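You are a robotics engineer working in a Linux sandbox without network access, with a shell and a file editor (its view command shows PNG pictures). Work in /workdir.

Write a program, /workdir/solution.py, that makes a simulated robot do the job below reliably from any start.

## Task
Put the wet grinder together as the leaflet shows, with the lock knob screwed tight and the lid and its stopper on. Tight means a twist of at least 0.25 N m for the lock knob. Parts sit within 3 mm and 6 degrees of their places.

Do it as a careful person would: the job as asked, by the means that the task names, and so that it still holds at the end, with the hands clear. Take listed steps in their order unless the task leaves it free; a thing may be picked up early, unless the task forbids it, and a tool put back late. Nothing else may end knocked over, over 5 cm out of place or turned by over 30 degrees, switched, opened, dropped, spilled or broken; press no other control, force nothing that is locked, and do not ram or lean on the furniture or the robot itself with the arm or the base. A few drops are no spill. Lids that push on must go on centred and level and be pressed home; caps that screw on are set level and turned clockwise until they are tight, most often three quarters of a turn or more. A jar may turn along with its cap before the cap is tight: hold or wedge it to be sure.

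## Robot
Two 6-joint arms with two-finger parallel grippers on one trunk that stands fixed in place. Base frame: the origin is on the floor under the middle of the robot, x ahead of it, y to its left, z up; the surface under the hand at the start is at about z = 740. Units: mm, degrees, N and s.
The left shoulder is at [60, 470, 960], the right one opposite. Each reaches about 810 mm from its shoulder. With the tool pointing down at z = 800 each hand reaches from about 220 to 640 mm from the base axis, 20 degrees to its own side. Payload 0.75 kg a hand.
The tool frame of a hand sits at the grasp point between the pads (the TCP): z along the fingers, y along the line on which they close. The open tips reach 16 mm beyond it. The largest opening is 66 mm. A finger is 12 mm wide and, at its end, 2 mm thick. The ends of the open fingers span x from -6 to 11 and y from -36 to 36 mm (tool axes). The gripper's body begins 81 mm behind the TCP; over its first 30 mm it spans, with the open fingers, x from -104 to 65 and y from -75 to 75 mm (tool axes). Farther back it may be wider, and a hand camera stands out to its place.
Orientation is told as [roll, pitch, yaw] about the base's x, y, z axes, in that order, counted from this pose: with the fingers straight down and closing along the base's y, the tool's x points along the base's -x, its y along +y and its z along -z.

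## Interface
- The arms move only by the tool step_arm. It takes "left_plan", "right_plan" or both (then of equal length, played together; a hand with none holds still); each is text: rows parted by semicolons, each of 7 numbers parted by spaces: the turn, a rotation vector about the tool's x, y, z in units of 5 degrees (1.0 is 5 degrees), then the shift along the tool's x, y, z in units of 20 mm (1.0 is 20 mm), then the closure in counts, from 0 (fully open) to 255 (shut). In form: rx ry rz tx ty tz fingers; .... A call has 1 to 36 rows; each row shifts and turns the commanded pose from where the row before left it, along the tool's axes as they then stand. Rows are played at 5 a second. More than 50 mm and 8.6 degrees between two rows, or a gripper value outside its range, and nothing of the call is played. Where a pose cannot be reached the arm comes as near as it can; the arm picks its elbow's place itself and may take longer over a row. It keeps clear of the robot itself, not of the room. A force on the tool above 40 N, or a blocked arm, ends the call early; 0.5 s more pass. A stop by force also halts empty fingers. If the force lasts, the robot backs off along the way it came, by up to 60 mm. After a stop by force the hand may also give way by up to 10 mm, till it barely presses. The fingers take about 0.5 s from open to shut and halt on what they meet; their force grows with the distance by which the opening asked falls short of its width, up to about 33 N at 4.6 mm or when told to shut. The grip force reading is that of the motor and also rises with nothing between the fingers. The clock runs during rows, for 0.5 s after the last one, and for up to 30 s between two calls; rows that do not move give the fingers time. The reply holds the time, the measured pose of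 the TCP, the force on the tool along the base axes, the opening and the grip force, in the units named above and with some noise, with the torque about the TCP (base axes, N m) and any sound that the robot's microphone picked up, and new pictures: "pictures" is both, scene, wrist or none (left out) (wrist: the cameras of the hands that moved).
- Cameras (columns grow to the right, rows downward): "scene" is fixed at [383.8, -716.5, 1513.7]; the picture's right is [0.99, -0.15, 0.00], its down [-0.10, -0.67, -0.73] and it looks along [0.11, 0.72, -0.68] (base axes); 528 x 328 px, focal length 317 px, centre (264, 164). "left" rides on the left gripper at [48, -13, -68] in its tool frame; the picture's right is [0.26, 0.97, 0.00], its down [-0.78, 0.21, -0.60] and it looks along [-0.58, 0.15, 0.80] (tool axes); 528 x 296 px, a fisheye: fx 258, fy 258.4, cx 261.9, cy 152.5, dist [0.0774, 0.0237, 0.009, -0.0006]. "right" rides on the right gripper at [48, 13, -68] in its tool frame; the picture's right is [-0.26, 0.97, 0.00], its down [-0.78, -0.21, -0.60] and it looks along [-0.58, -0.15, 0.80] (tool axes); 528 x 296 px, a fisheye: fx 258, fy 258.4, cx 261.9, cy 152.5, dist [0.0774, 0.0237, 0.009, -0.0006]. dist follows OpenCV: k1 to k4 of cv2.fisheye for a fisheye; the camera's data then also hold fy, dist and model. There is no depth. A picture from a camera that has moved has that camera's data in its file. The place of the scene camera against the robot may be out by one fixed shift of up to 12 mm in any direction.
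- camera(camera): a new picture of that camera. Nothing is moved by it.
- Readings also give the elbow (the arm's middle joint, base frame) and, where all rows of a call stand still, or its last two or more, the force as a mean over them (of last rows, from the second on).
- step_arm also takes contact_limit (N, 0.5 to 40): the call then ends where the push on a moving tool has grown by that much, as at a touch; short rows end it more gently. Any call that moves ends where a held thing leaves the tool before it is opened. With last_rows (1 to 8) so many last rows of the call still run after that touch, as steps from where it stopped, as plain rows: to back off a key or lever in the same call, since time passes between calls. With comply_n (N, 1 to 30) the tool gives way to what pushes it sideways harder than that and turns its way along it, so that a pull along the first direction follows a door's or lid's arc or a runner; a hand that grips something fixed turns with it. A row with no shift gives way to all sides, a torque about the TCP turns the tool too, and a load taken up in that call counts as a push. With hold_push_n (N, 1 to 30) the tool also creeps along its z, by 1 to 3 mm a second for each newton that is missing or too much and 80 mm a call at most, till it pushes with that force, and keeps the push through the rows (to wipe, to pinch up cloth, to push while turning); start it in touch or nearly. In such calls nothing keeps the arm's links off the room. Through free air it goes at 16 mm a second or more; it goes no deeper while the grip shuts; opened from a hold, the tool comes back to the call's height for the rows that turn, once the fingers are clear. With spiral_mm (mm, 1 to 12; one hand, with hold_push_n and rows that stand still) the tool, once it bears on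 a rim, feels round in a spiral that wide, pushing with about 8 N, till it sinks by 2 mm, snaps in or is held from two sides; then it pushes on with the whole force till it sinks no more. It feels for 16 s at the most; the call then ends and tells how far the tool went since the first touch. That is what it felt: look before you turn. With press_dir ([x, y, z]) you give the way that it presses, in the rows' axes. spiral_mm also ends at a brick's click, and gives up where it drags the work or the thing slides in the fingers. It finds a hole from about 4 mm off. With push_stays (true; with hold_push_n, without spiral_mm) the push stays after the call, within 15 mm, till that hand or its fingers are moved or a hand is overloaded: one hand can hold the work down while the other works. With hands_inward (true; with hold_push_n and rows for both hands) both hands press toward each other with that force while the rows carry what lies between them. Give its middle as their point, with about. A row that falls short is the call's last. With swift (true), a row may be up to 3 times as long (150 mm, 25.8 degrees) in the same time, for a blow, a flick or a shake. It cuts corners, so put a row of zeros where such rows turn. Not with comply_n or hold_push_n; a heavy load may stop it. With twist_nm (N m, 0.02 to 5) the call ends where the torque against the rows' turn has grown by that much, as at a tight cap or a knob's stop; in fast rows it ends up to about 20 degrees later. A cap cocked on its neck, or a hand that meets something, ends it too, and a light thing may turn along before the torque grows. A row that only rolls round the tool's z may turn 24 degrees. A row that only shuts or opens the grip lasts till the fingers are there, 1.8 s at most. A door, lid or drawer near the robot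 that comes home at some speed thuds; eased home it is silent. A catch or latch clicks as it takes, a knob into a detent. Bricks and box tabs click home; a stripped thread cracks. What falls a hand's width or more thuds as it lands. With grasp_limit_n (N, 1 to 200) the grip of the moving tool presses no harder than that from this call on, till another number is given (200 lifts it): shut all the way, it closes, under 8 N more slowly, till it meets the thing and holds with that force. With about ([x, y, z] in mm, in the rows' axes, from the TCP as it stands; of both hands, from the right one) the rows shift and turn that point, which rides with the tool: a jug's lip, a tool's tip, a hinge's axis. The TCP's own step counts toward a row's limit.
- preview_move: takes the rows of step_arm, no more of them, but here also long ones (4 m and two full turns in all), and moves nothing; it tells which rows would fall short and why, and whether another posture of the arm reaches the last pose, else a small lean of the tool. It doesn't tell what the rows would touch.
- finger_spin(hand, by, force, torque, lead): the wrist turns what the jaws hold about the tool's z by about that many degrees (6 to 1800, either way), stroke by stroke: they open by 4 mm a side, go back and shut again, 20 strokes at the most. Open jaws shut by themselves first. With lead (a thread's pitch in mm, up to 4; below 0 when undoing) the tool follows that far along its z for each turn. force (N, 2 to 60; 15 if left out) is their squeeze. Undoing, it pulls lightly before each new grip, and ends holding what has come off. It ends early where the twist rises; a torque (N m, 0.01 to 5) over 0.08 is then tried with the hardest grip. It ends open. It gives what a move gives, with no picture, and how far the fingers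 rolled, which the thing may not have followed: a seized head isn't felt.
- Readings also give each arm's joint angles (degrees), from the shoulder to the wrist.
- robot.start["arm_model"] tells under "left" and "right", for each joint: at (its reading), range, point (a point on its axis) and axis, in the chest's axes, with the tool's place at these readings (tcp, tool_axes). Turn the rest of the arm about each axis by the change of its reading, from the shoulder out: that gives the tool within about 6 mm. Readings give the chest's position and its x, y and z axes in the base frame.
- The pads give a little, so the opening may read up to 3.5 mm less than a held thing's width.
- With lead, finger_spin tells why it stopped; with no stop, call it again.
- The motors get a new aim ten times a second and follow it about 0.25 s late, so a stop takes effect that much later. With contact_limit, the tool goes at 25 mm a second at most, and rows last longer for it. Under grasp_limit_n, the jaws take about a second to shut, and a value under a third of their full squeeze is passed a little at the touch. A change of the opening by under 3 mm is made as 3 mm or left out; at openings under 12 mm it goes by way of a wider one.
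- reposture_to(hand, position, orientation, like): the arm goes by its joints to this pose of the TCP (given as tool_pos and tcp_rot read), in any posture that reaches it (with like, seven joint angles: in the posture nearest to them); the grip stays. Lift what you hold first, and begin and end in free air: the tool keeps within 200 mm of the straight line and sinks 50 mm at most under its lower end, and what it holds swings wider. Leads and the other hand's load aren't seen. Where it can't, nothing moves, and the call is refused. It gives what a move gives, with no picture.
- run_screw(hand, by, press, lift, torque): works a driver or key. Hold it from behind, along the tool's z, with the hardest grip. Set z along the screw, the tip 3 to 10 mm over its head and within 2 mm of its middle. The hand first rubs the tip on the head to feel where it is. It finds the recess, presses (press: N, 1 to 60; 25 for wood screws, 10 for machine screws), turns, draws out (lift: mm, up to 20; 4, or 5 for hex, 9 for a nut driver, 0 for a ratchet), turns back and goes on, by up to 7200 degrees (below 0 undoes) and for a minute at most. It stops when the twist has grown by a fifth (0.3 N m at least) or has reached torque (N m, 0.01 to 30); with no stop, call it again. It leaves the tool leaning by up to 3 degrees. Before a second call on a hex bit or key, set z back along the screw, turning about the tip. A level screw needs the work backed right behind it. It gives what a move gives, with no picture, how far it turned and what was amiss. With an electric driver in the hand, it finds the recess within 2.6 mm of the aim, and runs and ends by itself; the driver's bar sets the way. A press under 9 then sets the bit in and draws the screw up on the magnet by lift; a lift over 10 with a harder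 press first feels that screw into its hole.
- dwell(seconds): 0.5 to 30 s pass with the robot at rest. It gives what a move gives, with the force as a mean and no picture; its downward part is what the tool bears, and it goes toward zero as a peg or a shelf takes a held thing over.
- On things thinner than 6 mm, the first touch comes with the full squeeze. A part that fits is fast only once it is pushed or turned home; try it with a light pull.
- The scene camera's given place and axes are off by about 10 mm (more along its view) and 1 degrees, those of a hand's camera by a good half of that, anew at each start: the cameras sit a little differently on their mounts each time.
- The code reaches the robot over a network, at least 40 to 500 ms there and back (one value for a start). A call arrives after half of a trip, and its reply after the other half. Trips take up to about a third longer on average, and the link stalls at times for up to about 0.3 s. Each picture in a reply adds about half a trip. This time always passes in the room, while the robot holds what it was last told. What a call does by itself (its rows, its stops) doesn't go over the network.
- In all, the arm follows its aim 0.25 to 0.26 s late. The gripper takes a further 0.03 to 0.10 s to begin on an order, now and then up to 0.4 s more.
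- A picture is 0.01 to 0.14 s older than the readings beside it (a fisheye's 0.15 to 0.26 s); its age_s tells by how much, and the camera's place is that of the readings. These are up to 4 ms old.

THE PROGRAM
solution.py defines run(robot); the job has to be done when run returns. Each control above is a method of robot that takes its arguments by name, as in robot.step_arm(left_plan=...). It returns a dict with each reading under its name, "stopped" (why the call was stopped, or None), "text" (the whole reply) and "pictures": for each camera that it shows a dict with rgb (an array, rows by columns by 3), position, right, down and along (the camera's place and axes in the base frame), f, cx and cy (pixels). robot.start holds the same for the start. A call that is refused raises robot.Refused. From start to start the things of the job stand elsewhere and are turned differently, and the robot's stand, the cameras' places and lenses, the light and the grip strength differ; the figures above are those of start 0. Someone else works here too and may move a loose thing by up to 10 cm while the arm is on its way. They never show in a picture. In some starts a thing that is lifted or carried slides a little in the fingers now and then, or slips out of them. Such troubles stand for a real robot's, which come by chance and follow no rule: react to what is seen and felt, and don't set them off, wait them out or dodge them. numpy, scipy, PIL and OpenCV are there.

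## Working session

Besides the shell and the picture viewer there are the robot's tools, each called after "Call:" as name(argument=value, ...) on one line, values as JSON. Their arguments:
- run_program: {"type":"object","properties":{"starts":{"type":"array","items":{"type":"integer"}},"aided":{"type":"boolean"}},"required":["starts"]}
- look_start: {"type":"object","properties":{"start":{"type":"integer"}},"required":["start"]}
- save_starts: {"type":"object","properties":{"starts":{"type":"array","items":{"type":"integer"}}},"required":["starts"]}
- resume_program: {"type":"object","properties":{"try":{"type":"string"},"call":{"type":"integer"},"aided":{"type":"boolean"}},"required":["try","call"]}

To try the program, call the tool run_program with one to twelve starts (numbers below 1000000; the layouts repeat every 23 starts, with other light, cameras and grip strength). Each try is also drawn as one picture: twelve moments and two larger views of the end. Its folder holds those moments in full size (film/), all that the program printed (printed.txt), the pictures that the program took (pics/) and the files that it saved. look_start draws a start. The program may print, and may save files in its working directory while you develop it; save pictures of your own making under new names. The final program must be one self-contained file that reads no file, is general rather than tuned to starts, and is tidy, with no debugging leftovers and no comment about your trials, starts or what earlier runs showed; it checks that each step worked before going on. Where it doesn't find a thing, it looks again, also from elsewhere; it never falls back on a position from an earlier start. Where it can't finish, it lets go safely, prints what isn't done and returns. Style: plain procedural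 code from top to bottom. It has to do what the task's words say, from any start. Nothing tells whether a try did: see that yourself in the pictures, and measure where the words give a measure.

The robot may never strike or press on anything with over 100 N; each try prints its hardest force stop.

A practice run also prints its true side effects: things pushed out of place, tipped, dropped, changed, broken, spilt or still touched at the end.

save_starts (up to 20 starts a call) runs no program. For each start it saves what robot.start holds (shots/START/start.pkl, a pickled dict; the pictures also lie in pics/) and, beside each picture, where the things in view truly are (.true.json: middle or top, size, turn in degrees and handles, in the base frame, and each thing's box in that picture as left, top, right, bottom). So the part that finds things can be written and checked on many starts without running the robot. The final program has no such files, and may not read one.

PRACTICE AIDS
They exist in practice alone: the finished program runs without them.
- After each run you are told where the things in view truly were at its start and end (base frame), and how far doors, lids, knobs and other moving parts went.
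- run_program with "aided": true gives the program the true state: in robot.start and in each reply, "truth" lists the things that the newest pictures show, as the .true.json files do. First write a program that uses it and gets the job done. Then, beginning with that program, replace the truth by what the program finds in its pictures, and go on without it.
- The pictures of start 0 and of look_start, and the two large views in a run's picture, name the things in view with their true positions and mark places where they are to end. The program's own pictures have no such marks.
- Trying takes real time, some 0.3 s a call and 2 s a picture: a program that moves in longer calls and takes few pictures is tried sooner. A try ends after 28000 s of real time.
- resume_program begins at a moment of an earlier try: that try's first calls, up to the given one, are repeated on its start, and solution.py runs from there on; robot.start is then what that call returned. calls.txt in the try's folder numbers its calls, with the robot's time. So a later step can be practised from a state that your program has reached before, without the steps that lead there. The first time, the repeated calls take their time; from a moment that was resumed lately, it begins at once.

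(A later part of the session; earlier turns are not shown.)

```bash
cd /workdir; cat src/50_planning.py src/55_travel.py
```

```text
# ---------------------------------------------------------------- planning

ALL_ROUND = range(0, 360, 20)
GRIPS = {  # the pinch, its z toward the hand; directions of lean, width, depth for the fingertips, angles of lean, cost
    "post": [(shift(z=156), (-20, 0, 20), 15, 10, (30, 40, 50, 60), 0),
             (shift(z=192), (90, 270), 26, 24, (20, 25), 15)],  # with the drum on, by its hub
    "drum": [(shift(z=54), ALL_ROUND, 26, 24, (20, 25), 0)],
    "lid": [(shift(z=80), ALL_ROUND, 48.4, 7.5, range(-10, 41, 10), 0)],
    "stopper": [(shift(z=23), ALL_ROUND, 18, 6.5, range(-30, 51, 10), 0),
                (shift(z=4) @ rx(180), ALL_ROUND, 37, 5.5, range(-30, 31, 15), 4)],
    "plate": [(shift(z=11.5), ALL_ROUND, 28, 4.8, range(-30, 51, 10), 0), (rx(180), ALL_ROUND, 61.6, 6, range(-30, 46, 15), 4)],
    "ring": [(shift(z=7), ALL_ROUND, 23.8, 5.3, range(-40, 61, 10), 0)],
    "knob": [(shift(z=16), ALL_ROUND, 38.5, 8, (-110, -80, *range(-50, 61, 10), 85, 110), 0),
             (shift(z=12) @ rx(180), ALL_ROUND, 38.5, 7, range(-30, 46, 15), 4)],
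    "holder": [(rz(turn) @ shift(27, 0, 56), (0, 180), 28.4, 26, range(-40, 71, 10), 0) for turn in range(0, 360, 90)]
              + [(rz(turn) @ shift(26, 0, 28) @ ry(90), (0, 180), 28.4, 7, range(-45, 46, 15), 4) for turn in range(0, 360, 90)],
    "roller": [(shift(z=23), (90, 270), 50, 9, range(-40, 41, 10), 0),
               (shift(38) @ ry(90), ALL_ROUND, 17.2, 9, range(-30, 31, 15), 4)],
    "wiper": [(shift(u, 0, 62), (0, 180), 5, 62, range(-45, 46, 15), (u - 3) / 30) for u in (38, 46)]
             + [(shift(66, 0, z), (90 + 90 * side,), 5, z, side * np.arange(30, 91, 15), 1) for z in (36, 48, 60) for side in (-1, 1)]
             + [(shift(3.8, 0, 48) @ rx(side) @ shift(z=2), (0, 180), 52, 6, range(-30, 31, 15), 4) for side in (-90, 90)],
}
ROUND = ("drum", "lid", "stopper", "plate", "ring", "knob")
FLATS = 22.5 * np.arange(-5, 6)  # a stone has 16 flats; set down on an edge it would roll out of its place
CHOCKED = 5.25  # in its chocks it lies this far from a flat
HOVER = 50.0
NEAREST = 160.0
STAND = (190.0, 845.0)  # the arms keep out of the space that is both behind this x and under this z
WALL = 660.0  # and on this side of this y


def other(hand):
    return RIGHT if hand == LEFT else LEFT


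def standing(without=()):
    return [(shape_of(name), pose) for name, pose in state.poses.items() if name not in without]


def carried(hand, q):
    """The arm's bodies and the part that it holds."""
    things = arm_things(hand, q, state.arms[hand].opening)
    if hand in state.held:
        name, grasp = state.held[hand]
        things.append((shape_of(name), true_tool(hand, q) @ grasp))
    return things


def obstacles(hand):
    """What the arm must keep clear of: the things on the table, the other arm and what that holds."""
    return standing() + carried(other(hand), state.arms[other(hand)].q)


def gap(moving, things, reach=30.0):
    """The least distance between the moving (shape, pose) bodies and the things, the table, the wall or the robot's stand."""
    points = np.concatenate([apply(pose, shape.skin) for shape, pose in moving])
    low, high = points.min(0), points.max(0)
    middles = [apply(pose, shape.middle) for shape, pose in things]
    near = [thing for thing, middle in zip(things, middles) if norm(middle - middle.clip(low, high)) < thing[0].radius + reach]
    return min(distance(near, points, reach).min(), low[2] - TABLE, WALL - high[1], (points[:, ::2] - STAND).max(1).min())


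def hand_things(tool, opening):
    return [(state.shapes["palm"], tool)] + [(state.shapes["finger"], pose) for pose in finger_poses(tool, opening)]


def grips_of(name):
    """The ways to hold a part: the tool's pose in the part's frame before and after closing, the width, and a cost."""
    kind = kind_of(name)
    if kind not in state.grips:
        state.grips[kind] = []
        for pinch, azimuths, width, depth, leans, cost in GRIPS[kind]:
            for azimuth, lean, skew in product(azimuths, leans, (0, -15, 15) if kind == "holder" else (0,)):
                beyond = (depth - 5.2 * abs(np.sin(np.radians(lean)))) / max(np.cos(np.radians(lean)), 0.1)
                pads = shift(-0.5 if kind == "knob" else -3.2, 0, min(beyond, 5 if skew else 10) - 16)
                tool, closed = (pinch @ pointing((0, 0, 0), azimuth + turn, lean) @ pads for turn in (skew, 0))
                skin = np.concatenate([apply(pose, shape.skin) for shape, pose in hand_things(tool, width + 6 + abs(skew) / 3)])
                if local_distance(shape_of(name), skin).min() > 0.5:
                    extra = (lean / (90 if kind in ("wiper", "post") else 30)) ** 2 + abs(skew) / 2
                    state.grips[kind].append(SimpleNamespace(tool=tool, closed=closed, width=width, cost=cost + extra,
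                                                             up=pinch[:3, 2] @ closed[:3, :3]))
    return state.grips[kind]


def strain(hand, tools):
    """How awkward each tool pose is for the arm; infinite where it cannot be reached."""
    q = joints_for(hand, tools)
    cost = (np.maximum(0, 68 - q[..., 2]) / 22) ** 2 + (q[..., 3] / 60) ** 2 + ((q[..., 4] - 70) / 70) ** 2 + (q[..., 5] / 140) ** 4
    cost += (np.maximum(0, 34 - q[..., 2]) / 4) ** 2 + np.maximum(0, 1.5 - slack(q) / 5) ** 2
    for failed in state.tried:
        cost += 6 * (norm(tools[..., :3, 3] - failed[:3, 3]) < 25) * (np.abs(tools - failed)[..., :3, :3].max((-1, -2)) < 0.3)
    wrist = tools[..., :3, 3] - HAND_LENGTH * tools[..., :3, 2]
    return np.where((slack(q) > 1) & (wrist[..., 0] > NEAREST + 10) & (wrist[..., 1] < WALL - 65), cost, np.inf)


def raised(poses, height):
    return poses + (shift(z=height) - np.eye(4))


def way_off(tools):
    """The way up and off a part, square to the line on which the fingers close."""
    return unit(UP - tools[..., :3, 1] * tools[..., 2:3, 1])


def backed(tools, height):
    moved = tools.copy()
    moved[..., :3, 3] += height * way_off(tools)
    return moved


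def grip_costs(hand, name, poses, rise):
    """Cost of each grip at each pose of a part, if the arm can also raise it from there."""
    grips = grips_of(name)
    tools = np.array(poses)[:, None] @ np.array([grip.tool for grip in grips])
    costs = (strain(hand, tools) + strain(hand, backed(tools, rise))) / 2 + [grip.cost for grip in grips] + (tools[..., 2, 1] / 0.4) ** 2
    if kind_of(name) == "roller":
        costs += (np.maximum(0, norm((tools[..., :3, 3] - SHOULDER[hand])[..., :2]) - 590) / 12) ** 2
    if name == "knob" and hand == LEFT:
        costs[:, [angle(grip.tool[:3, 2], -UP) > 1 for grip in grips]] += 3
    smooth = np.abs(joints_for(hand, tools) - joints_for(hand, backed(tools, rise))).max(-1) < 60
    return np.where(smooth & (np.abs(tools[..., 2, 1]) < 0.85) & (tools[..., 2, 2] < 0.2), costs, np.inf)


def crowding(hand, tool, width, things, rise):
    """Cost for coming close to things on the way down to a tool pose, and the opening to come with."""
    for spare, cost in ((24, 0), (14, 0.7), (8, 2)):
        opening = min(width + spare, FULL_OPENING)
        bodies = [arm_things(hand, joints_for(hand, backed(tool, z)), opening) for z in (0, 0.4 * rise, rise)]
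        body = min(gap(arm[:2], things, 20) for arm in bodies)
        if body < 6:
            break
        tips = gap(bodies[0][2:], things, 6)
        higher = min(gap([(shape, frame(z * way_off(tool)) @ pose) for shape, pose in bodies[0][2:]], things, 6) for z in (5, 0.4 * rise, rise))
        if tips > 0.5 and higher > 2.5:
            return cost + ((20 - body) / 8) ** 2 + ((6 - higher) / 2.5) ** 2, opening
    return np.inf, FULL_OPENING


def twins_of(name, pose):
    """Poses in which a part is the same as in this one."""
    return [pose @ rz(turn) for turn in (ALL_ROUND if name in ROUND else (0, 180) if name == "holder" else (0,))]


def plan_carry(hand, name, start, goals, rise, tries=60):
    """The best grip for taking a part from start to one of the goals, with its cost, or None."""
    things, grips = standing([name]), grips_of(name)
    costs = grip_costs(hand, name, [start], HOVER) + grip_costs(hand, name, goals, rise)
    best, known = None, {}
    for k, g in zip(*np.unravel_index(np.argsort(costs, None), costs.shape)):
        if not costs[k, g] < (best.cost if best else np.inf) or (best and tries <= 0):
            break
        if g not in known:
            known[g], tries = crowding(hand, start @ grips[g].tool, grips[g].width, things, HOVER), tries - 1
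        if costs[k, g] + known[g][0] < (best.cost if best else np.inf):
            at_goal, tries = crowding(hand, goals[k] @ grips[g].tool, grips[g].width, things, rise), tries - 1
            cost = costs[k, g] + known[g][0] + at_goal[0]
            if cost < (best.cost if best else np.inf):
                best = SimpleNamespace(cost=cost, grip=grips[g], goal=goals[k], opening=known[g][1], release=at_goal[1])
    return best


def free_spots(name, hands):
    """Level, free places on the table that the hands reach, the handiest first; the plate may also lie across a roller's chocks."""
    skin, things = shape_of(name).skin, standing((name, "board", "racks", "mat"))
    foot, radius = norm(skin[skin[:, 2] < skin[:, 2].min() + 3, :2]).max() + 5, norm(skin[:, :2]).max()
    racks = [(shape_of("racks"), state.poses["racks"])] if "racks" in state.poses else []
    level = [np.r_[apply(pose, (-71.5, y, 0))[:2], MAT + 4] for _, pose in racks for y in (9, 114) if name == "plate"]
    across = range(-230, 200, 6) if len(hands) > 1 else range(-500, 520, 12)
    for x, y in product(np.arange(max(state.table_edge + 12, STAND[0] + 35) + foot, 560, 8), across):
        heights = support(np.c_[circle(foot, 16) + (x, y), np.zeros(16)])
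        if np.ptp(heights) == 0 and distance(racks, np.array([[x, y, MAT + 2]]), 99).min() > foot + 3:
            level.append(np.array([x, y, heights[0]]))
    costs = {}
    for k, spot in enumerate(level):
        far = np.array([norm((spot - SHOULDER[hand])[:2]) for hand in hands])
        free = distance(things, spot + np.outer((10, 40, 70), UP), 150).min() - radius
        if free > 14 and far.max() < 730:
            costs[k] = (np.maximum(0, far - 520) ** 2).sum() / 60 ** 2 + (max(0, 80 - free) / 30) ** 2 + (max(0, 300 - spot[0]) / 30) ** 2
    chosen = []
    for k in sorted(costs, key=costs.get):
        if all(norm(level[k] - spot) > 22 for spot in chosen):
            chosen.append(level[k])
    return chosen


def plan_relay(name, goals, rise):
    """A place where the right hand can put a part down and the left hand can take it on to a goal."""
    start, turns = state.poses[name], range(0, 180, 15) if name == "holder" else (0,)
    if not handy_grips(RIGHT, name, [start], HOVER, 1):
        return None
    onward, fetch = grip_costs(LEFT, name, goals, rise).min(0), grip_costs(RIGHT, name, [start], HOVER)
    places = [frame(spot) @ rz(turn) for spot in free_spots(name, HANDS)[:20] for turn in turns]
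    bounds = [(onward + grip_costs(LEFT, name, [place], HOVER)).min() + (fetch + grip_costs(RIGHT, name, twins_of(name, place), HOVER)).min()
              for place in places]
    best, tried = None, 0
    for k in np.argsort(bounds):
        if not bounds[k] < (best.total - 1 if best else np.inf) or tried > (12 if best else 40):
            break
        tried += 1
        second = plan_carry(LEFT, name, places[k], goals, rise, 14)
        first = second and plan_carry(RIGHT, name, start, twins_of(name, places[k]), HOVER, 30)
        if first and first.cost + second.cost < (best.total if best else np.inf):
            best = SimpleNamespace(total=first.cost + second.cost, give=first, take=None)
    return best


def handy_grips(hand, name, poses, rise, count):
    """The best few grips for a part at one of the poses."""
    things, grips, found = standing([name]), grips_of(name), {}
    costs = grip_costs(hand, name, poses, rise)
    for rank, (k, g) in enumerate(zip(*np.unravel_index(np.argsort(costs, None), costs.shape))):
        if np.isfinite(costs[k, g]) and g not in found and len(found) < (count if rank < 90 else min(count, 12)):
            cost, opening = crowding(hand, poses[k] @ grips[g].tool, grips[g].width, things, rise)
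            if np.isfinite(cost):
                found[g] = SimpleNamespace(cost=costs[k, g] + cost, grip=grips[g], goal=poses[k], opening=opening, release=opening)
    return list(found.values())


def hands_apart(*hands):
    """The least gap between two hands (tool pose, width) on one part, as the one comes and the other leaves."""
    cases = [(hand_things(tool @ shift(z=-back), min(width + 22, FULL_OPENING)), hand_things(*still))
             for (tool, width), still in (hands, hands[::-1]) for back in (0, 20, 45)]
    return min(distance(still, np.concatenate([apply(pose, shape.skin) for shape, pose in moving])).min() for moving, still in cases)


def meeting_place(name, give, take):
    """The cost and the pose of a part at which both arms can hold it by these tool poses."""
    rest = frame(rotation=state.poses[name][:3, :3])
    turns = np.array([rz(yaw) @ ry(tilt) @ rz(spin) for yaw in range(0, 360, 20) for tilt in (0, 30, 60, 90)
                      for spin in range(0, 360 if tilt else 1, 45)])
    poses = np.concatenate([shift(x, y, z) @ turns for x in (300, 380) for y in (-110, -30) for z in (940, 1040)])
    poses = poses @ rz(-heading(rest[:3, 1])) @ rest
    costs = sum(strain(hand, poses @ tool @ shift(z=-back)) for hand, tool in ((RIGHT, give), (LEFT, take)) for back in (0, HOVER)) / 2
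    costs += (angle(poses[:, :3, :3] @ rest[2, :3], UP) / (20 if toppled(rest) and kind_of(name) == "roller" else 50)) ** 2
    things = standing([name])
    for k in np.argsort(costs)[:40]:
        if np.isfinite(costs[k]):
            right, left = ([arm_things(hand, joints_for(hand, poses[k] @ tool @ shift(z=-back)), FULL_OPENING) for back in (0, HOVER)]
                           for hand, tool in ((RIGHT, give), (LEFT, take)))
            if min([gap(arm, things, 40) for arm in right + left] + [gap(right[0][:1], left[0], 40), gap(left[0][:1], right[0], 40)]) > 35:
                return costs[k], poses[k]
    return np.inf, None


def plan_handover(name, goals, rise):
    """The right hand's grip from which the left can best take a part on to a goal, and where they meet."""
    gives = handy_grips(RIGHT, name, [state.poses[name]], HOVER, 50)
    twins = [rx(turn - CHOCKED * (name not in state.lost)) for turn in FLATS] if kind_of(name) == "roller" else [np.eye(4)]
    pairs = []
    for give, take, twin in product(gives, handy_grips(LEFT, name, goals, rise, 20), twins):
        if 55 < angle(give.grip.tool[:3, 2], (twin @ take.grip.tool)[:3, 2]) < 150:
            pairs.append((give.cost + take.cost, give, take, twin))
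    best, tried = None, 0
    for cost, give, take, twin in sorted(pairs, key=lambda pair: pair[0]):
        if best and (tried > 25 or cost > best.total):
            break
        apart = hands_apart((give.grip.tool, give.grip.width), (twin @ take.grip.tool, take.grip.width))
        if apart > 5:
            more, place = meeting_place(name, give.grip.tool, twin @ take.grip.tool)
            cost, tried = cost + more + (max(0, 15 - apart) / 4) ** 2, tried + 1
            if cost < (best.total if best else np.inf):
                best = SimpleNamespace(total=cost, give=give, take=take, twin=twin, place=place)
    return best


def plan_transfer(name, goals, rise):
    """How the right hand can best bring a part over: by way of the table, or from hand to hand."""
    relay = None if kind_of(name) in ("roller", "wiper") else plan_relay(name, goals, rise)
    handover = plan_handover(name, goals, rise) if relay is None or name == "holder" else None
    return min(filter(None, (relay, handover)), key=lambda plan: plan.total, default=None)


def plan_drag():
    """How far to draw the base toward the left arm, which cannot reach over the post from above where it stands."""
    base, shape = state.poses["base"], shape_of("base")
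    outline = apply(base, np.r_[shape.skin, shape.skin[shape.skin[:, 2] < 14] * (1, 1, 0.3)])
    things = standing(("base", "post", *state.mounted))
    free, choices = distance(things, outline).min(), []
    for slant in range(-40, 21, 5):
        for length in range(0, 240, 6):
            step = -length * line_of_sight(bearing(LEFT, base[:3, 3]) - slant, 0)
            if distance(things, outline + step).min() < min(9, free - 0.5) or base[0, 3] + step[0] < state.table_edge + 140:
                break
            far = norm((base[:3, 3] + step - SHOULDER[LEFT])[:2])
            choices.append(((max(0, far - 490) / 15) ** 2 + (slant / 20) ** 2 + length / 40, step))
    return min(choices, key=lambda choice: choice[0], default=(0, np.zeros(3)))[1]


# ---------------------------------------------------------------- travelling and looking

MARGIN = 25.0
LEVERS = np.array([10.0, 11.0, 8.0, 4.0, 4.0, 2.0])


def room(hand, q, things):
    """How far the arm is from the things, the trunk and the bounds of its work space."""
    moving = carried(hand, q)
    x, y, z = np.array([apply(moving[1][1], (0, 0, depth)) for depth in (0, -HAND_LENGTH)]).T
    return min(gap(moving, things), x.min() - NEAREST + MARGIN, 780 - np.abs(y).max(), 1500 - z.max())


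def righted(hand, q, allowed):
    """Joint angles changed so that a heavy part, which would swing in the fingers, leans no more than allowed."""
    if not state.arms[hand].load:
        return q
    tool = true_tool(hand, q)
    axis = tool[:3, :3] @ state.arms[hand].up
    return joints_for(hand, nudge(tool, tool[:3, 3], np.r_[0, 0, 0, unit(np.cross(axis, UP)) * max(0, angle(axis, UP) - allowed)]))


def way_between(hand, a, b):
    """Joint angles along the straight way from a to b."""
    allowed = max(angle(true_tool(hand, q)[:3, :3] @ state.arms[hand].up, UP) for q in (a, b)) + 2
    return np.array([righted(hand, q, allowed) for q in np.linspace(a, b, int(norm((b - a) * LEVERS) / 20) + 2)])


def passable(hand, a, b, things, ends, widening):
    """Whether the way between two sets of joint angles keeps its margin, which may shrink toward tight ends."""
    way = way_between(hand, a, b)
    if slack(way).min() < min(0, slack(a), slack(b)) - 0.1 or np.abs(np.diff(way, axis=0)).max() > 15:
        return False
    if not all(can_lift(hand, q) for q in way[np.maximum.accumulate(way[:, 1]) - way[:, 1] > 1.5] if state.arms[hand].load):
        return False
    for k in np.argsort(np.arange(len(way)) * 0.618 % 1)[::-1]:
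        needed = min([MARGIN] + [free - 1.5 + widening * norm((way[k] - end) * LEVERS) for end, free in ends])
        if room(hand, way[k], things) < needed:
            return False
    return True


def route(hand, goal, widening, count):
    """Corners of a free way to these joint angles, or None; count places are tried as corners."""
    start, things = state.arms[hand].q, obstacles(hand)
    ends = [(start, max(room(hand, start, things), -3)), (goal, room(hand, goal, things))]
    if ends[1][1] < 1:
        return None
    if passable(hand, start, goal, things, ends, widening):
        return [start, goal]
    nodes = []
    for q in (start, goal):
        tool = true_tool(hand, q)
        nodes += [joints_for(hand, pose) for z in (30, 70, 130, 200) for pose in (raised(tool, z), tool @ shift(z=-z))]
        nodes += [q - (0, up, out, 0, 0, 0) for up, out in ((8, 0), (20, 0), (35, 0), (20, -15), (40, -30))]
    for share, width in state.random.uniform((-0.2, 0.2), (1.2, 1.3), (count, 2)):
        nodes.append(start + np.clip(share, 0, 1) * (goal - start) + width * state.random.normal((0, -18, 5, 0, 0, 0), (15, 14, 18, 12, 20, 15)))
    nodes = [righted(hand, q, 1) for q in nodes]
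    nodes = [start, goal] + [q for q in nodes if slack(q) > 1 and room(hand, q, things) > min(MARGIN, ends[0][1], ends[1][1])]
    lengths, checked = norm((np.array(nodes)[:, None] - nodes) * LEVERS), set()
    lengths += 40 + count * (lengths / 400) ** 2
    while len(checked) < 1.5 * count:
        before = dijkstra(lengths, indices=1, return_predecessors=True)[1]
        if before[0] < 0:
            break
        chain = [0]
        while chain[-1] != 1:
            chain.append(before[chain[-1]])
        for a, b in zip(chain, chain[1:]):
            if (a, b) not in checked:
                checked.add((a, b))
                if not passable(hand, nodes[a], nodes[b], things, ends, widening):
                    lengths[a, b] = lengths[b, a] = np.inf
                    break
        else:
            return [nodes[k] for k in chain]
    return None


def travel(hand, *poses):
    """Takes the tool to the first of the poses to which there is a free way."""
    arm, goals = state.arms[hand], [joints_for(hand, pose) for pose in poses]
    steady(hand)
    for (widening, count), goal in product(((0.08, 90), (0.01, 90), (0.01, 400)), goals):
        corners = slack(goal) >= 0 and route(hand, goal, widening, count)
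        if corners:
            way = np.concatenate([way_between(hand, a, b) for a, b in zip(corners, corners[1:])])
            if follow(hand, timed(hand, way, 0.6 if arm.load else 1))["stopped"] or np.abs(arm.q - goal).max() > 6:
                relax(hand)
                state.tried.append(true_tool(hand, goal))
                raise Trouble("the %s arm was stopped on its way" % hand)
            return
    state.tried += poses
    raise Trouble("no free way for the %s arm" % hand)


def park(hand):
    place = (300, -SENSE[hand] * 400, 1080)
    if norm(tool_pose(hand)[:3, 3] - place) > 20:
        travel(hand, pointing(place, bearing(hand, place), 5))


def pictures(*hands):
    """New pictures from the cameras of these hands, at rest."""
    reply = play({hand: [state.arms[hand].aim] * 2 for hand in hands}, pictures="wrist")
    return [make_view(hand, reply["pictures"][hand]) for hand in hands]


def viewpoints(hand, points, direction, away, things):
    """The best tool poses from which the camera sees the points, from about so far away and about along a direction."""
    middle, eye, sight = np.mean(points, 0), lens(hand)[:3, 3], unit((-0.42, -0.12 * SENSE[hand], 0.9))
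    turns = np.array([pointing(middle, bearing(hand, middle) + azimuth, lean, spin) for azimuth in range(-90, 91, 15)
                      for lean in range(0, 106, 15) for spin in range(-150, 151, 30)])
    scales = np.array([1.0, 1.25, 1.6, 2.1])
    tools = np.concatenate([turns @ frame(-eye - away * scale * sight) for scale in scales])
    costs = 0.5 * strain(hand, tools) + np.repeat(3 * (scales - 1), len(turns))
    costs += (angle(tools[:, :3, :3] @ sight, direction) / 20) ** 2 + norm((joints_for(hand, tools) - state.arms[hand].q) * LEVERS) / 1500
    found = []
    for k in np.argsort(costs)[:1500]:
        if np.isinf(costs[k]) or len(found) > 40 or (len(found) > 3 and costs[k] > min(found)[0]):
            break
        if room(hand, joints_for(hand, tools[k]), things) > MARGIN:
            found.append((costs[k] + 12 * (1 - unhidden(things, points, apply(tools[k], eye)).mean()), k))
    return [tools[k] for _, k in sorted(found)[:4]]


def line_of_sight(azimuth, dip):
    return (rz(azimuth) @ ry(dip))[:3, 0]


def look(hand, points, direction, away):
    travel(hand, *viewpoints(hand, points, direction, away, obstacles(hand)))
    return pictures(hand)[0]
```

```bash
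cd /workdir; cat src/60_survey.py src/65_handling.py
```

```text
# ---------------------------------------------------------------- surveying the table

SURVEY = {  # place of the tool, direction of its lean from the arm's own, lean, spin
    LEFT: [((300, 330, 1090), 0, 5, 0), ((330, 520, 980), -10, 10, 60), ((330, 540, 940), 30, 25, 140),
           ((480, 440, 1000), 35, 20, 70), ((520, 440, 960), -35, 35, -20), ((620, 380, 960), -30, 50, -110),
           ((450, 400, 1000), 0, 0, -160), ((380, 330, 1060), -40, 25, -130), ((420, 200, 1090), 20, 10, -60),
           ((480, 180, 1080), 30, 45, 10), ((440, 60, 1080), -10, 35, 60), ((330, 190, 1090), 0, 5, 20),
           ((300, 300, 1030), -10, 10, 30)],
    RIGHT: [((300, -330, 1050), 0, 5, 0), ((330, -520, 960), 10, 10, -60), ((330, -500, 920), -30, 25, -140),
            ((480, -420, 960), -35, 20, -70), ((520, -420, 920), 35, 35, 20), ((620, -340, 940), 30, 50, 110),
            ((450, -350, 960), 0, 0, 160), ((380, -300, 1000), 40, 25, 130), ((520, -240, 1040), -20, 10, 60),
            ((620, -220, 1020), -10, 45, -10), ((440, -220, 1030), 10, 25, -60), ((320, -240, 980), 10, 5, -50),
            ((290, -110, 990), 0, 10, 70)],
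}
THINGS = ("board", "mat", "leaflet", "base", "drum", "lid", "roller 1", "roller 2", "wiper 1", "wiper 2", "holder",
          "plate", "stopper", "knob", "ring")


def survey():
    """Takes pictures of the table with both hands, from above all that stands on it."""
    views = []
    for stations in zip(*SURVEY.values()):
        paths = {}
        for hand, (place, azimuth, lean, spin) in zip(SURVEY, stations):
            goal = joints_for(hand, pointing(place, bearing(hand, place) + azimuth, lean, spin))
            paths[hand] = timed(hand, [state.arms[hand].aim, goal])
        count = max(map(len, paths.values()))
        if play({hand: path + path[-1:] * (count - len(path)) for hand, path in paths.items()})["stopped"]:
            raise Trouble("an arm was stopped while looking round")
        views += pictures(*HANDS)
    return views


def turn_to_vents(pose, views):
    """The base's pose turned so that its x axis, along which the post's flat lies, runs through the vents."""
    y, z = np.meshgrid(np.arange(-26, 27, 2.0), np.arange(28, 82.0))
    patch, evidence = np.dstack([np.full_like(y, 122), y, z]), np.zeros(2)
    for quarter in range(4):
        face = apply(pose @ rz(90 * quarter), patch)
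        for view in views:
            way, pixels = view.pose[:3, 3] - face[27, 13], project(view, face)
            sharpness = unit(way) @ (pose @ rz(90 * quarter))[:3, 0] * view.focal[0] / norm(way)
            if sharpness > 0.35 and sample(view.clear, pixels).min() > 0.9:
                rows = sample(view.rgb.astype(np.float32), pixels).mean(1)
                light = np.log(rows.sum(1) + 30)
                ripple = np.std((light - np.convolve(light, np.ones(9) / 9, "same"))[5:-5])
                red = np.percentile(likeness("red", view.hand, rows), 70)
                evidence[quarter % 2] += sharpness ** 2 * np.clip(red * ripple / 0.03 - 1, -1, 1)
    return pose if evidence[0] > evidence[1] else pose @ rz(90)


def note(name, pose):
    state.poses[name] = pose
    if name == "base":
        state.poses.update({"post": pose}, **{part: pose @ seat for part, seat in state.mounted.items()})
    if name == "board":
        state.poses["racks"] = pose
    if name == "leaflet":
        state.poses["leaflet 2"], state.poses["leaflet 3"] = pose @ shift(y=-200), pose @ shift(y=200)


def nearer_hand(point):
    return LEFT if point[1] > 0 else RIGHT


def look_around(point, away, turn=0):
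    """Pictures of a place from three sides."""
    hand = nearer_hand(point)
    park(other(hand))
    set_grip(hand, OPEN)
    spots = np.c_[circle(60, 8), np.zeros(8)] + point
    return [look(hand, spots, line_of_sight(bearing(hand, point) + turn + azimuth, 60), away) for azimuth in (-100, 20, 140)]


def find(name, views):
    """Finds a thing in the pictures; where they leave a doubt it looks closer, and then all over the table."""
    places, examined = [(x, y, TABLE + 30) for y in (-280, 0, 400) for x in (380, 640)], []
    state.poses.pop(name, None)
    for attempt, enough in enumerate((0.9, 0.7, 0.65, 0.6, 0.55, 0.5)):
        pose, share = search(name, views)
        spot = apply(pose, shape_of(name).middle)
        new = all(norm(spot - earlier) > 30 for earlier in examined)
        close = sum(norm(view.pose[:3, 3] - spot) < 450 for view in best_views(name, pose, views, 3)) > 1
        if close and share > SIGNS[kind_of(name)][4] * (0.9 if new else enough):
            return note(name, turn_to_vents(pose, views) if name == "base" else pose)
        if share > 0.15 and new and attempt < 5:
            views, examined = views + look_around(spot, 150 + shape_of(name).radius, 40 * attempt), examined + [spot]
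        elif attempt < 5:
            views, examined = [view for place in places for view in look_around(np.array(place), 280, 40 * attempt)], []
    raise Trouble("the %s was not found" % name)


def find_again(name):
    """Looks for a part that has moved or fallen, and at the things near it, which it may have pushed."""
    place, seat = state.lost[name], state.poses["base"] @ SEATS[name]
    views = look_around(place, 200 + shape_of(name).radius)
    if norm((place - seat[:3, 3])[:2]) < 40:
        pose, share = fit(name, raised(seat, 5), views, (2.5, 2.5, 6, 1.5, 1.5, 30 if name == "knob" else 2))
        if share > 0.7 * SIGNS[kind_of(name)][4]:
            return note(name, pose)
    for near in [near for near in THINGS if near in state.poses and near not in ("leaflet", "base", "mat", *state.mounted)]:
        pose, clear = state.poses[near], SIGNS[kind_of(near)][4]
        if local_distance(shape_of(near), apply(inv(pose), [place]))[0] < 120:
            pose, share = fit(near, pose, views, looseness(near, pose, 5))
            if share < 0.6 * clear:
                pose, share = search(near, views)
            if share > 0.75 * clear and norm((pose - state.poses[near])[:3, 3]) < 130:
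                note(near, pose)
    find(name, views)


def take_stock():
    """Calibrates both arms and their cameras and finds what is on the table; gives the pictures and the doubtful finds."""
    state.poses.clear()
    views = survey()
    calibrate(views)
    balance_colours(views)
    find_jaws(views)
    state.table_edge = table_edge(views)
    doubtful = []
    for name in THINGS:
        pose, share = search(name, views)
        if share > 0:
            note(name, turn_to_vents(pose, views) if name == "base" else pose)
        if share < SIGNS[kind_of(name)][4] - 0.04 and name not in ("board", "mat", "leaflet"):
            doubtful.append(name)
    return views, doubtful


# ---------------------------------------------------------------- picking up and putting down

WEIGHTS = {"drum": 14.0, "roller": 4.7, "lid": 1.0}
SHIFTS = (2.5, 2.5, 2.5, 0, 0, 0)


def move(hand, goal, pace=0.5):
    """A straight move that is not meant to touch anything."""
    reply = glide(hand, goal, pace)
    if reply["stopped"]:
        raise Trouble("the %s arm was stopped: %s" % (hand, reply["stopped"]))


def forget(name):
    """Gives up a part's known pose, keeping only where to look for it."""
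    state.lost[name] = state.poses.pop(name)[:3, 3]


def lose(name, reason):
    forget(name)
    raise Trouble(reason)


def confirm(hand, name):
    """Fits a resting part to a new picture; if it is not where it was, its place is forgotten."""
    pose, share = fit(name, state.poses[name], pictures(hand), looseness(name, state.poses[name], 4))
    if share < 0.4 * SIGNS[kind_of(name)][4] / (1 + 0.5 * state.doubted.count(name)):
        state.doubted.append(name)
        lose(name, "the %s is not where it was" % name)
    note(name, pose)


def measure_grasp(hand, views):
    """Fits the held part's pose in the hand. The hand's own picture comes last; it shows a wiper only edge on."""
    name, grasp = state.held[hand]

    def fitted(start, seen, spread):
        return fit(name, start, seen, spread, hand, pivot=inv(grasp)[:3, 3])[0]

    def agreement(choice):
        return sum(fit(name, tool_pose(hand) @ choice, [view], SHIFTS)[1] for view in views)

    best = fitted(grasp, views[-1:], (1, 0.3, 1, 0.4, 1, 0.4) if kind_of(name) == "wiper" else (3, 1, 3, 2, 5, 2))
    if len(views) > 1:
        best = max(fitted(best, views, (1, 0.5, 1, 1, 1.5, 1)), fitted(grasp, views, (5, 1, 5, 2, 7, 2)), key=agreement)
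    state.held[hand] = name, best


def close_on(hand, name, grip):
    """Shuts the fingers and checks by their opening that they have the part."""
    set_grip(hand, SHUT, grasp_limit_n=10 if name == "ring" else 200)
    hold_still(hand, 4)
    if not -5 < state.arms[hand].opening - grip.width < 4:
        open_to(hand, grip.width + 14)
        state.tried.append(tool_pose(hand))
        raise Trouble("the %s hand did not get hold of the %s" % (hand, name))


def check_arrival(hand, goal, allowed):
    if norm(offset(hand, goal, (0, 0, 0))[:3]) > allowed:
        relax(hand)
        state.tried.append(goal)
        raise Trouble("the %s hand was held up short of its goal" % hand)


def take_as_held(hand, name, pose, grip):
    """Notes a part as held; the closing fingers have centred it between them."""
    slip = untwist(inv(pose @ grip.tool) @ tool_pose(hand))
    state.held[hand] = name, inv(grip.closed @ twist(slip * (1, 0, 1, 0, 1, 0)))
    state.arms[hand].up = grip.up
    set_load(hand, WEIGHTS.get(kind_of(name), 0.0))


def pick_up(hand, name, plan):
    set_grip(hand, OPEN)
    travel(hand, backed(state.poses[name] @ plan.grip.tool, HOVER))
    confirm(hand, name)
    state.arms[hand].grip = closure_for(plan.opening)
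    move(hand, backed(state.poses[name] @ plan.grip.tool, 20))
    confirm(hand, name)
    goal = state.poses[name] @ plan.grip.tool
    settle(hand, backed(goal, 20), tolerance=(1.5, 1.5, 5), tries=3)
    descend(hand, goal, step=5, tolerance=1.0, up=way_off(goal))
    settle(hand, goal, tolerance=(1.2, 1.2, 1), tries=4)
    check_arrival(hand, goal, 6)
    close_on(hand, name, plan.grip)
    state.origins[hand] = state.poses.pop(name)
    take_as_held(hand, name, state.origins[hand], plan.grip)
    move(hand, raised(tool_pose(hand), HOVER), 0.3)
    measure_grasp(hand, pictures(hand))


def let_go(hand, opening, rise):
    """Takes the part's weight off the arm, opens the fingers and raises them off the part."""
    name, grasp = state.held.pop(hand)
    state.poses[name] = tool_pose(hand) @ grasp
    set_load(hand, 0.0)
    open_to(hand, opening)
    move(hand, raised(tool_pose(hand), rise), 0.4)


def put_down(hand, place, opening):
    """Stands the held part on the table; a roller is let go just above it, as it would roll out from under a push."""
    name = state.held[hand][0]
    travel(hand, raised(place @ inv(state.held[hand][1]), HOVER))
    measure_grasp(hand, pictures(hand))
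    goal = place @ inv(state.held[hand][1])
    move(hand, raised(goal, 14))
    descend(hand, raised(goal, 1.5 if kind_of(name) == "roller" else -5), step=3, push=3, tolerance=2)
    check_arrival(hand, goal, 18 if kind_of(name) == "wiper" else 10)
    let_go(hand, opening, HOVER)
    state.poses[name] = frame(np.r_[state.poses[name][:2, 3], place[2, 3]], place[:3, :3])


def put_aside(hand):
    """Stands the held part where it came from, or wherever else the hand can put it."""
    name, grasp = state.held[hand]
    spots = free_spots(name, [hand])[:40]
    places = [set_down(name, frame(spot) @ rz(turn)) for spot in spots for turn in range(0, 360, 30)]
    places = np.array(([state.origins[hand]] if hand in state.origins else []) + places).reshape(-1, 4, 4)
    tools = places @ inv(grasp)
    costs = strain(hand, tools) + strain(hand, raised(tools, HOVER)) + 5 * (np.arange(len(places)) > 0)
    for k in np.argsort(costs)[:min(60, np.isfinite(costs).sum())]:
        cost, opening = crowding(hand, tools[k], state.arms[hand].opening, standing(), HOVER)
        if np.isfinite(cost):
            return put_down(hand, places[k], opening)
    raise Trouble("no place to put the %s down" % name)


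def hand_over(name, plan):
    """The right hand holds its part out, and the left hand takes it."""
    travel(RIGHT, plan.place @ inv(state.held[RIGHT][1]))
    measure_grasp(RIGHT, pictures(RIGHT))
    part, grip = tool_pose(RIGHT) @ state.held[RIGHT][1] @ plan.twin, plan.take.grip
    set_grip(LEFT, OPEN)
    travel(LEFT, part @ grip.tool @ shift(z=-HOVER))
    for back in (22, 0):
        seen, share = fit(name, part, pictures(LEFT), (3, 3, 3, 1.5, 1.5, 1.5))
        part = seen if share > 0.2 else part
        state.arms[LEFT].grip = closure_for(grip.width + 20)
        move(LEFT, part @ grip.tool @ shift(z=-back), 0.3)
    settle(LEFT, part @ grip.tool, tolerance=(1, 1, 1))
    check_arrival(LEFT, part @ grip.tool, 6)
    close_on(LEFT, name, grip)
    take_as_held(LEFT, name, part, grip)
    del state.held[RIGHT]
    state.origins.clear()
    set_load(RIGHT, 0.0)
    relax(LEFT)
    open_to(RIGHT, plan.give.grip.width + 20)
    move(RIGHT, tool_pose(RIGHT) @ shift(z=-HOVER), 0.4)
    measure_grasp(LEFT, pictures(LEFT))


def search_base(views):
    """The pose of a base that has left its place, with the quarter turn that is nearest to its former one."""
    base = state.poses["base"]
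    for name in ["base", "post", *state.mounted]:
        del state.poses[name]
    pose, share = search("base", views)
    return pose @ rz(90 * round((heading(base[:3, 0]) - heading(pose[:3, 0])) / 90)) if share > 0.12 else base


def locate_base():
    """Fits the base to pictures that the free hands take from both sides; after a search it takes new ones."""
    for attempt in range(5):
        base, views = state.poses["base"], []
        for hand, azimuth in product([hand for hand in HANDS if hand not in state.held], (-25, 35)):
            sight = line_of_sight(bearing(hand, base[:3, 3]) + azimuth + 15 * (attempt // 2), 35)
            views.append(look(hand, apply(base, [(0, 0, z) for z in (140, 180, 220)]) - 20 * sight, sight, 240))
        pose, share = fit("base", base, views, (5, 5, 0.7, 0.3, 0.3, 9))
        if share > (0.33 if state.mounted else 0.45) - 0.03 * attempt:
            note("base", pose)
            pose = fit("base", pose, views, (2, 2, 0.7, 0.3, 0.3, 2))[0]
            state.lost.pop("base", None)
            return note("base", fit("post", pose, views, (1.5, 1.5, 0.7, 0.2, 0.2, 0))[0])
        note("base", search_base(views[-2:]))
    raise Trouble("the base was not found")


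def draw_base(step):
    """Slides the base by its post, low down so that it cannot tip."""
    base, arm = state.poses["base"], state.arms[LEFT]
    turned_base = frame(base[:3, 3]) @ rz(heading(-step))
    plan = plan_carry(LEFT, "post", turned_base, [turned_base if state.mounted else frame(step) @ turned_base], 10)
    if plan is None:
        raise Trouble("no way to take hold of the post")
    grip, state.lost["base"] = turned_base @ plan.grip.tool, base[:3, 3]
    set_grip(LEFT, OPEN)
    travel(LEFT, grip @ shift(z=-70))
    seen, share = fit("post", base, pictures(LEFT), (4, 4, 0.7, 0.2, 0.2, 0))
    if share < 0.2:
        raise Trouble("the base is not where it was")
    grip = frame(seen[:3, 3] - base[:3, 3]) @ grip
    move(LEFT, grip)
    settle(LEFT, grip, tolerance=(1.5, 1.5, 2), tries=3)
    close_on(LEFT, "post", plan.grip)
    for _ in range(int(norm(step) / 5) + 20):
        gone = (tool_pose(LEFT) - grip)[:3, 3] @ unit(step)
        if gone > norm(step) - 3:
            break
        change = joints_for(LEFT, frame(unit(step) * min(gone + 12, norm(step))) @ grip) - arm.q
        if play({LEFT: timed_again(LEFT, np.linspace(arm.aim, arm.aim + 0.8 * change, 3)[1:])})["stopped"]:
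            break
    note("base", frame((tool_pose(LEFT) - grip)[:3, 3] * (1, 1, 0)) @ seen)
    open_to(LEFT, FULL_OPENING)
    move(LEFT, tool_pose(LEFT) @ shift(z=-70))


def bring_base_near():
    """Draws the base into the left arm's reach; it may turn as it slides, so this goes by short pulls."""
    for attempt in range(6):
        locate_base()
        step = plan_drag()
        if norm(step) < 20 or attempt == 5:
            return
        park(RIGHT)
        draw_base(step / np.ceil(norm(step) / 100))
```

```bash
cd /workdir; cat src/70_fitting_parts.py src/80_job.py
```

```text
# ---------------------------------------------------------------- putting parts in place

SEATS = {  # the parts in their order, with their poses on the base
    "drum": shift(z=138), "holder": shift(z=167), "roller 1": shift(-59, 0, 188), "roller 2": rz(180) @ shift(-59, 0, 188),
    "wiper 1": rz(90) @ shift(18.1, 0, 155), "wiper 2": rz(270) @ shift(18.1, 0, 155), "plate": shift(z=229),
    "ring": shift(z=245), "knob": shift(z=257), "lid": shift(z=226), "stopper": shift(z=303.5),
}


def stage(target, point, clear, catches, low, highest):
    """What a part is lined up with, and its point that goes in; heights over its seat at which it is still clear,
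    at which it may catch, down to which it is sent, and up to which it counts as being in."""
    return SimpleNamespace(target=target, point=point, clear=clear, catches=catches, low=low, highest=highest)


STAGES = {
    "drum": stage("post", (0, 0, 0), 131, (131, 90), -5, 22), "holder": stage("post", (0, 0, 45), 102, (57, 45, 16), -4, 4),
    "roller": stage("holder", (38, 0, 0), 50, (50,), 21, 31), "wiper": stage("holder", (4, 0, 22), 52, (52,), -4, 14),
    "plate": stage("post", (0, 0, 0), 40, (40,), 3, 7), "ring": stage("post", (0, 0, 0), 24, (24,), 3, 7),
    "knob": stage("post", (0, 0, 0), 12, (15,), 3, 10.5), "lid": stage("drum", (0, 0, 0), 55, (8,), -5, 4),
    "stopper": stage("lid", (0, 0, 0), 11, (11,), -4, 4),
}
APPROACH = 25.0


def sharpness(view, point, radius):
    """How well a picture tells a thing's place: fully across the line of sight, along it by the thing's size."""
    way = point - view.pose[:3, 3]
    return np.eye(3) - np.outer(unit(way), unit(way)) * (1 - 0.5 * min(1, radius / norm(way)) ** 2)


def misplacement(name, target, views):
    """How far the held part truly is from where the arm's angles put it, measured against its target."""
    part = tool_pose(LEFT) @ state.held[LEFT][1]
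    weights, total, found = 0.01 * np.eye(3), np.zeros(3), False
    for view in views:
        seen, share = fit(name, part, [view], SHIFTS)
        goal, goal_share = fit(target, state.poses[target], [view], SHIFTS)
        found |= goal_share > 0.27 and view.hand == RIGHT if target == "post" else goal_share > 0.15
        moved = (goal - state.poses[target])[:3, 3]
        sure = goal_share > (0.25 if norm(moved) < 3.3 and view.hand == RIGHT else 0.4)
        if share > 0.2 and (sure or view.hand == RIGHT):
            weight = sharpness(view, part[:3, 3], shape_of(name).radius) * (1 if sure else 0.2)
            weights += weight
            total += weight @ ((seen - part)[:3, 3] - moved * sure)
    if not found:
        state.lost["base"] = state.poses["base"][:3, 3]
        raise Trouble("the %s is not where it was" % target)
    return np.linalg.solve(weights, total)


def watch(name, goal, azimuth):
    """Brings the right camera to where it sees the held part and its target from the side."""
    step = STAGES[kind_of(name)]
    skin = apply(state.poses[step.target], shape_of(step.target).skin)
    part = apply(raised(goal, step.clear + 8), shape_of(name).skin)
    middle = apply(raised(goal, step.clear), (step.point[0], 0, 0))
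    points = np.concatenate([cloud[np.argsort(norm(cloud - middle))[:40:2]] for cloud in (skin, part)])
    lowered = joints_for(LEFT, raised(goal, step.low) @ inv(state.held[LEFT][1]))
    things = obstacles(RIGHT) + arm_things(LEFT, lowered, FULL_OPENING)
    sight = line_of_sight(bearing(RIGHT, middle) + azimuth, 0 if name == "drum" else 28)
    travel(RIGHT, *viewpoints(RIGHT, points, sight, 130 + 0.8 * shape_of(name).radius, things))


def line_up(name, goal):
    """Holds the part over its place and measures how far off it truly is; a new try looks from other sides."""
    step, grasp = STAGES[kind_of(name)], state.held[LEFT][1]
    turn = (0, 20, -20)[state.lined_up.count(name) % 3]
    state.lined_up.append(name)
    park(RIGHT)
    travel(LEFT, *[raised(goal, step.clear + height) @ inv(grasp) for height in (APPROACH, 16, 10)])
    descend(LEFT, raised(goal, step.clear + 10) @ inv(grasp), apply(grasp, step.point))
    views = []
    for azimuth in (40, -40):
        watch(name, goal, azimuth + turn)
        views += pictures(RIGHT)
    views += pictures(LEFT)
    measure_grasp(LEFT, views)
    return misplacement(name, step.target, views)


def lower_into_place(name, seat, miss):
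    """Lowers the held part, making up for the miss that was seen; where it catches it is raised a little and tried
    again, feeling round for the way in, first of all as if the miss were smaller."""
    step, grasp, goal = STAGES[kind_of(name)], state.held[LEFT][1], frame(-miss) @ seat
    asides = np.r_[np.zeros((2, 2)), [0.7 * miss[:2]], 0.4 * miss[:2] + np.r_[circle(1.5, 5), circle(2.8, 7)]]

    def tool_at(height, aside=(0, 0)):
        return shift(*aside, height) @ goal @ inv(grasp), apply(grasp, step.point)

    for catch in step.catches:
        under = max(catch - 6, step.low)
        descend(LEFT, *tool_at(catch + 5), step=5, push=6, tolerance=0.8)
        for aside in asides:
            settle(LEFT, *tool_at(catch + 3, aside), (0.45, 0.45, 2))
            short = descend(LEFT, *tool_at(under, aside), step=2, tolerance=0.4)
            if not short or short + under < max(catch - 3.5, 2):
                goal = shift(*aside) @ goal
                break
        else:
            raise Trouble("the %s does not go into its place" % name)
    for push in (5, 11):
        height = step.low + descend(LEFT, *tool_at(step.low), push=push, tolerance=0.8)
        if height < step.highest:
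            return
    raise Trouble("the %s stays %.0f mm too high" % (name, height))


def chocked(pose):
    return "racks" not in state.poses or distance([(shape_of("racks"), state.poses["racks"])], pose[None, :3, 3], 99)[0] < 42


def fetch(name):
    """One step toward having a part in the left hand; what that cannot reach well, the right hand brings over."""
    low = max(STAGES[kind_of(name)].low, 0)
    goals = raised(np.array(twins_of(name, state.poses["base"] @ SEATS[name])), low)
    rise = STAGES[kind_of(name)].clear + APPROACH - low
    if RIGHT in state.held:
        plan = state.transfer.take
        if plan is None:
            state.relayed.add(name)
            put_down(RIGHT, state.transfer.give.goal, state.transfer.give.release)
            return forget(name) if toppled(state.origins[RIGHT]) else None
        if kind_of(name) == "roller" and name not in state.lost and not chocked(state.origins[RIGHT]):
            state.origins[RIGHT] = state.origins[RIGHT] @ rx(6)  # off any edge, so that it settles on a flat
            put_aside(RIGHT)
            return forget(name)
    else:
        if name not in state.poses:
            find_again(name)
            if norm((state.poses[name] - state.poses["base"] @ SEATS[name])[:3, 3]) < 3.5 and name not in ("knob", "lid", "stopper"):
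                state.mounted[name] = SEATS[name]
                return note("base", state.poses["base"])
        plan = plan_carry(LEFT, name, state.poses[name], goals, rise)
        if plan is None or (plan.cost > 8 and name not in state.relayed and name not in ("drum", "lid")):
            state.transfer = plan_transfer(name, goals, rise)
            if state.transfer and (plan is None or state.transfer.total < plan.cost + 4):
                park(LEFT)
                return pick_up(RIGHT, name, state.transfer.give)
        if plan is None:
            if name.endswith("1"):
                twin = kind_of(name) + " 2"
                state.poses[name], state.poses[twin] = state.poses[twin], state.poses[name]
            lose(name, "no way to fetch the %s" % name)
    state.seat, state.release = inv(state.poses["base"]) @ raised(plan.goal, -low), plan.release
    if RIGHT in state.held:
        hand_over(name, state.transfer)
        park(RIGHT)
    else:
        park(RIGHT)
        pick_up(LEFT, name, plan)


# ---------------------------------------------------------------- the lock knob

STROKE = 140.0
PITCH = 1.25
TWIST = 0.5  # N m at the wrist, whose own friction takes about 0.13 of it


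def roll_wrist(to, pace, **options):
    """Rolls the left wrist to an angle; lower angles are clockwise from above."""
    arm = state.arms[LEFT]
    aims = np.linspace(arm.aim, np.r_[arm.aim[:5], to], int(abs(to - arm.aim[5]) / pace) + 2)[1:]
    stopped = play({LEFT: aims}, **options)["stopped"]
    if stopped:
        anchor(LEFT)
    return stopped


def over_knob(height):
    return pointing(state.poses["knob"][:3, 3] + (0, 0, 24 + height), heading(tool_pose(LEFT)[:3, 1]) - 90, 0)


def regrip_knob():
    """Rolls the open left hand back and takes hold of the knob on the stud."""
    miss = offset(LEFT, over_knob(0), (0, 0, 0))
    if norm(miss[:3]) > 6 or norm(miss[3:]) > 6:
        set_grip(LEFT, OPEN)
        if abs(miss[2]) < 25:
            move(LEFT, raised(tool_pose(LEFT), 35), 0.4)
        place = over_knob(30)[:3, 3]
        travel(LEFT, pointing(place, bearing(LEFT, place), 0))
        pose, share = fit("knob", state.poses["knob"], pictures(LEFT), (4, 4, 2, 0.7, 0.7, 30))
        if share < 0.12:
            del state.mounted["knob"]
            lose("knob", "the knob has left the stud")
        state.poses["knob"] = pose
        move(LEFT, over_knob(0), 0.3)
    if roll_wrist(STROKE, 22):
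        raise Trouble("the left wrist could not roll back")
    pose, share = fit("knob", state.poses["knob"], pictures(LEFT), (2, 2, 1, 0.3, 0.3, 10))
    if share > 0.2:
        state.poses["knob"] = pose
    settle(LEFT, over_knob(0), tolerance=(1.2, 1.2, 1.5), tries=4)
    close_on(LEFT, "knob", grips_of("knob")[0])


def tighten():
    """Leans the wrist clockwise by small steps; tells whether the knob has taken the full twist."""
    arm = state.arms[LEFT]
    for _ in range(12):
        step = np.clip(5 * (TWIST + 0.05 - arm.torque[2]), 0.6, 2.2)
        play({LEFT: [arm.aim - (0, 0, 0, 0, 0, step)] * 2})
        if arm.torque[2] >= TWIST:
            return True
    return False


def screw_down():
    """Turns the knob on the stud clockwise, stroke by stroke, till it is tight."""
    arm, seat = state.arms[LEFT], state.poses["base"] @ state.mounted["knob"]
    park(RIGHT)
    for _ in range(18):
        if arm.grip != SHUT:
            regrip_knob()
        start, height = arm.q[5], (state.poses["knob"] - seat)[2, 3]
        if height > 5 and push_of(LEFT) < 2:
            step_toward(LEFT, raised(tool_pose(LEFT), -2), (0, 0, 0), (1.5, 1.5, 0.7))
        stopped = start > 10 - STROKE and roll_wrist(-STROKE, 10, twist_nm=0.35)
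        tight = (stopped or arm.torque[2] > 0.35) and arm.opening > 30 and tighten()
        state.poses["knob"] = shift(z=PITCH * (arm.q[5] - start) / 360) @ state.poses["knob"] @ rz(arm.q[5] - start)
        open_to(LEFT, 56)
        if tight:
            move(LEFT, raised(tool_pose(LEFT), HOVER), 0.4)
            if height > 7:
                raise Trouble("the knob jams too high up")
            return
    raise Trouble("the knob does not get tight")


# ---------------------------------------------------------------- the job

def check_seat(name):
    """Looks whether a part sits in its place; a roller's stone shows against the drum's only if it hangs too high."""
    seat, slotted = state.poses["base"] @ state.mounted[name], kind_of(name) in ("roller", "wiper")
    lean = 0.5 if slotted else 1.5
    pose, share = fit(name, raised(seat, 5), pictures(LEFT), (2.5, 2.5, 6, lean, lean, 2))
    if share > 0.25 and (pose - seat)[2, 3] > (7 if slotted else 3.5 + 0.7 * state.redone.count(name)):
        del state.mounted[name]
        state.poses[name] = pose
        state.redone.append(name)
        raise Trouble("the %s sits too high" % name)
    if share < 0.12 and kind_of(name) != "roller":
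        del state.mounted[name]
        lose(name, "the %s is not in its place" % name)


def put_on(name):
    """Puts the part that the left hand holds in its place."""
    seat = state.poses["base"] @ state.seat
    lower_into_place(name, seat, line_up(name, seat))
    if name in ("lid", "stopper"):
        press(LEFT, 23)
    state.mounted[name] = state.seat
    if name == "knob":
        knob = tool_pose(LEFT) @ state.held[LEFT][1]
        if angle(tool_pose(LEFT)[:3, 2], -UP) > 6:
            let_go(LEFT, state.release, HOVER)
        state.held.clear()
        state.poses[name] = frame(knob[:3, 3]) @ rz(heading(knob[:3, 0]))
    else:
        let_go(LEFT, state.arms[LEFT].opening + 5 if kind_of(name) == "roller" else state.release, HOVER)
        note("base", state.poses["base"])
        check_seat(name)


def mount(name):
    for _ in range(8):
        if "base" in state.lost:
            locate_base()
        if name in state.mounted:
            return screw_down() if name == "knob" else None
        if LEFT in state.held:
            put_on(name)
        elif len(state.mounted) < 2 and not state.held and norm(plan_drag()) > 25:
            bring_base_near()
        else:
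            fetch(name)
    raise Trouble("the %s does not get into the left hand" % name)


def recover():
    """Brings both hands to rest, draws the empty ones back and raises what is held clear of the grinder."""
    for hand in sorted(HANDS, key=lambda hand: hand in state.held):
        steady(hand)
        hold_still(hand, 4)
        if hand in state.held:
            name, grasp = state.held[hand]
            x, y, z = (tool_pose(hand) @ grasp - state.poses["base"] @ SEATS[name])[:3, 3]
            cramped = room(hand, state.arms[hand].q, obstacles(hand)) < 12
            rise = STAGES[kind_of(name)].clear + APPROACH - z if np.hypot(x, y) < 15 else 30 * cramped
            if 0 < rise and z < 200:
                glide(hand, raised(tool_pose(hand), rise), 0.3)
        elif room(hand, state.arms[hand].q, obstacles(hand)) < MARGIN:
            open_to(hand, state.arms[hand].opening + 8)
            glide(hand, tool_pose(hand) @ shift(z=-40), 0.4)


def persist(step, *arguments):
    """Does a step, going on from wherever a trouble has left it; after the same trouble twice it takes a new grip."""
    troubles = []
    while True:
        try:
            if troubles:
                recover()
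                for hand, (name, _) in list(state.held.items()):
                    if troubles.count(troubles[-1]) == 2 and kind_of(name) != "wiper":
                        park(other(hand))
                        put_aside(hand)
                        forget(name)
            return step(*arguments)
        except (Trouble, state.robot.Refused) as trouble:
            print("Trouble: %s." % trouble)
            troubles.append(str(trouble).translate(dict.fromkeys(b"0123456789")))
            if len(troubles) > 11 or troubles.count(troubles[-1]) > (1 if "not found" in troubles[-1] else 4):
                raise Trouble(trouble) from trouble


def clear_hands():
    """Puts down whatever is still held and takes both hands away from the table."""
    for hand in sorted(HANDS, key=lambda hand: hand in state.held):
        if hand in state.held:
            put_aside(hand)
        park(hand)


def give_up():
    recover()
    clear_hands()


def run(robot):
    begin(robot)
    to_do = list(SEATS)
    try:
        views, doubtful = persist(take_stock)
        for name in doubtful:
            persist(find, name, views)
        persist(bring_base_near)
        while to_do:
            persist(mount, to_do[0])
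            print("The %s is on." % to_do.pop(0))
        persist(clear_hands)
    except Trouble:
        print("Not done: %s." % (", ".join(to_do) or "taking the hands away"))
        try:
            persist(give_up)
        except Trouble:
            print("The hands could not be cleared.")
```

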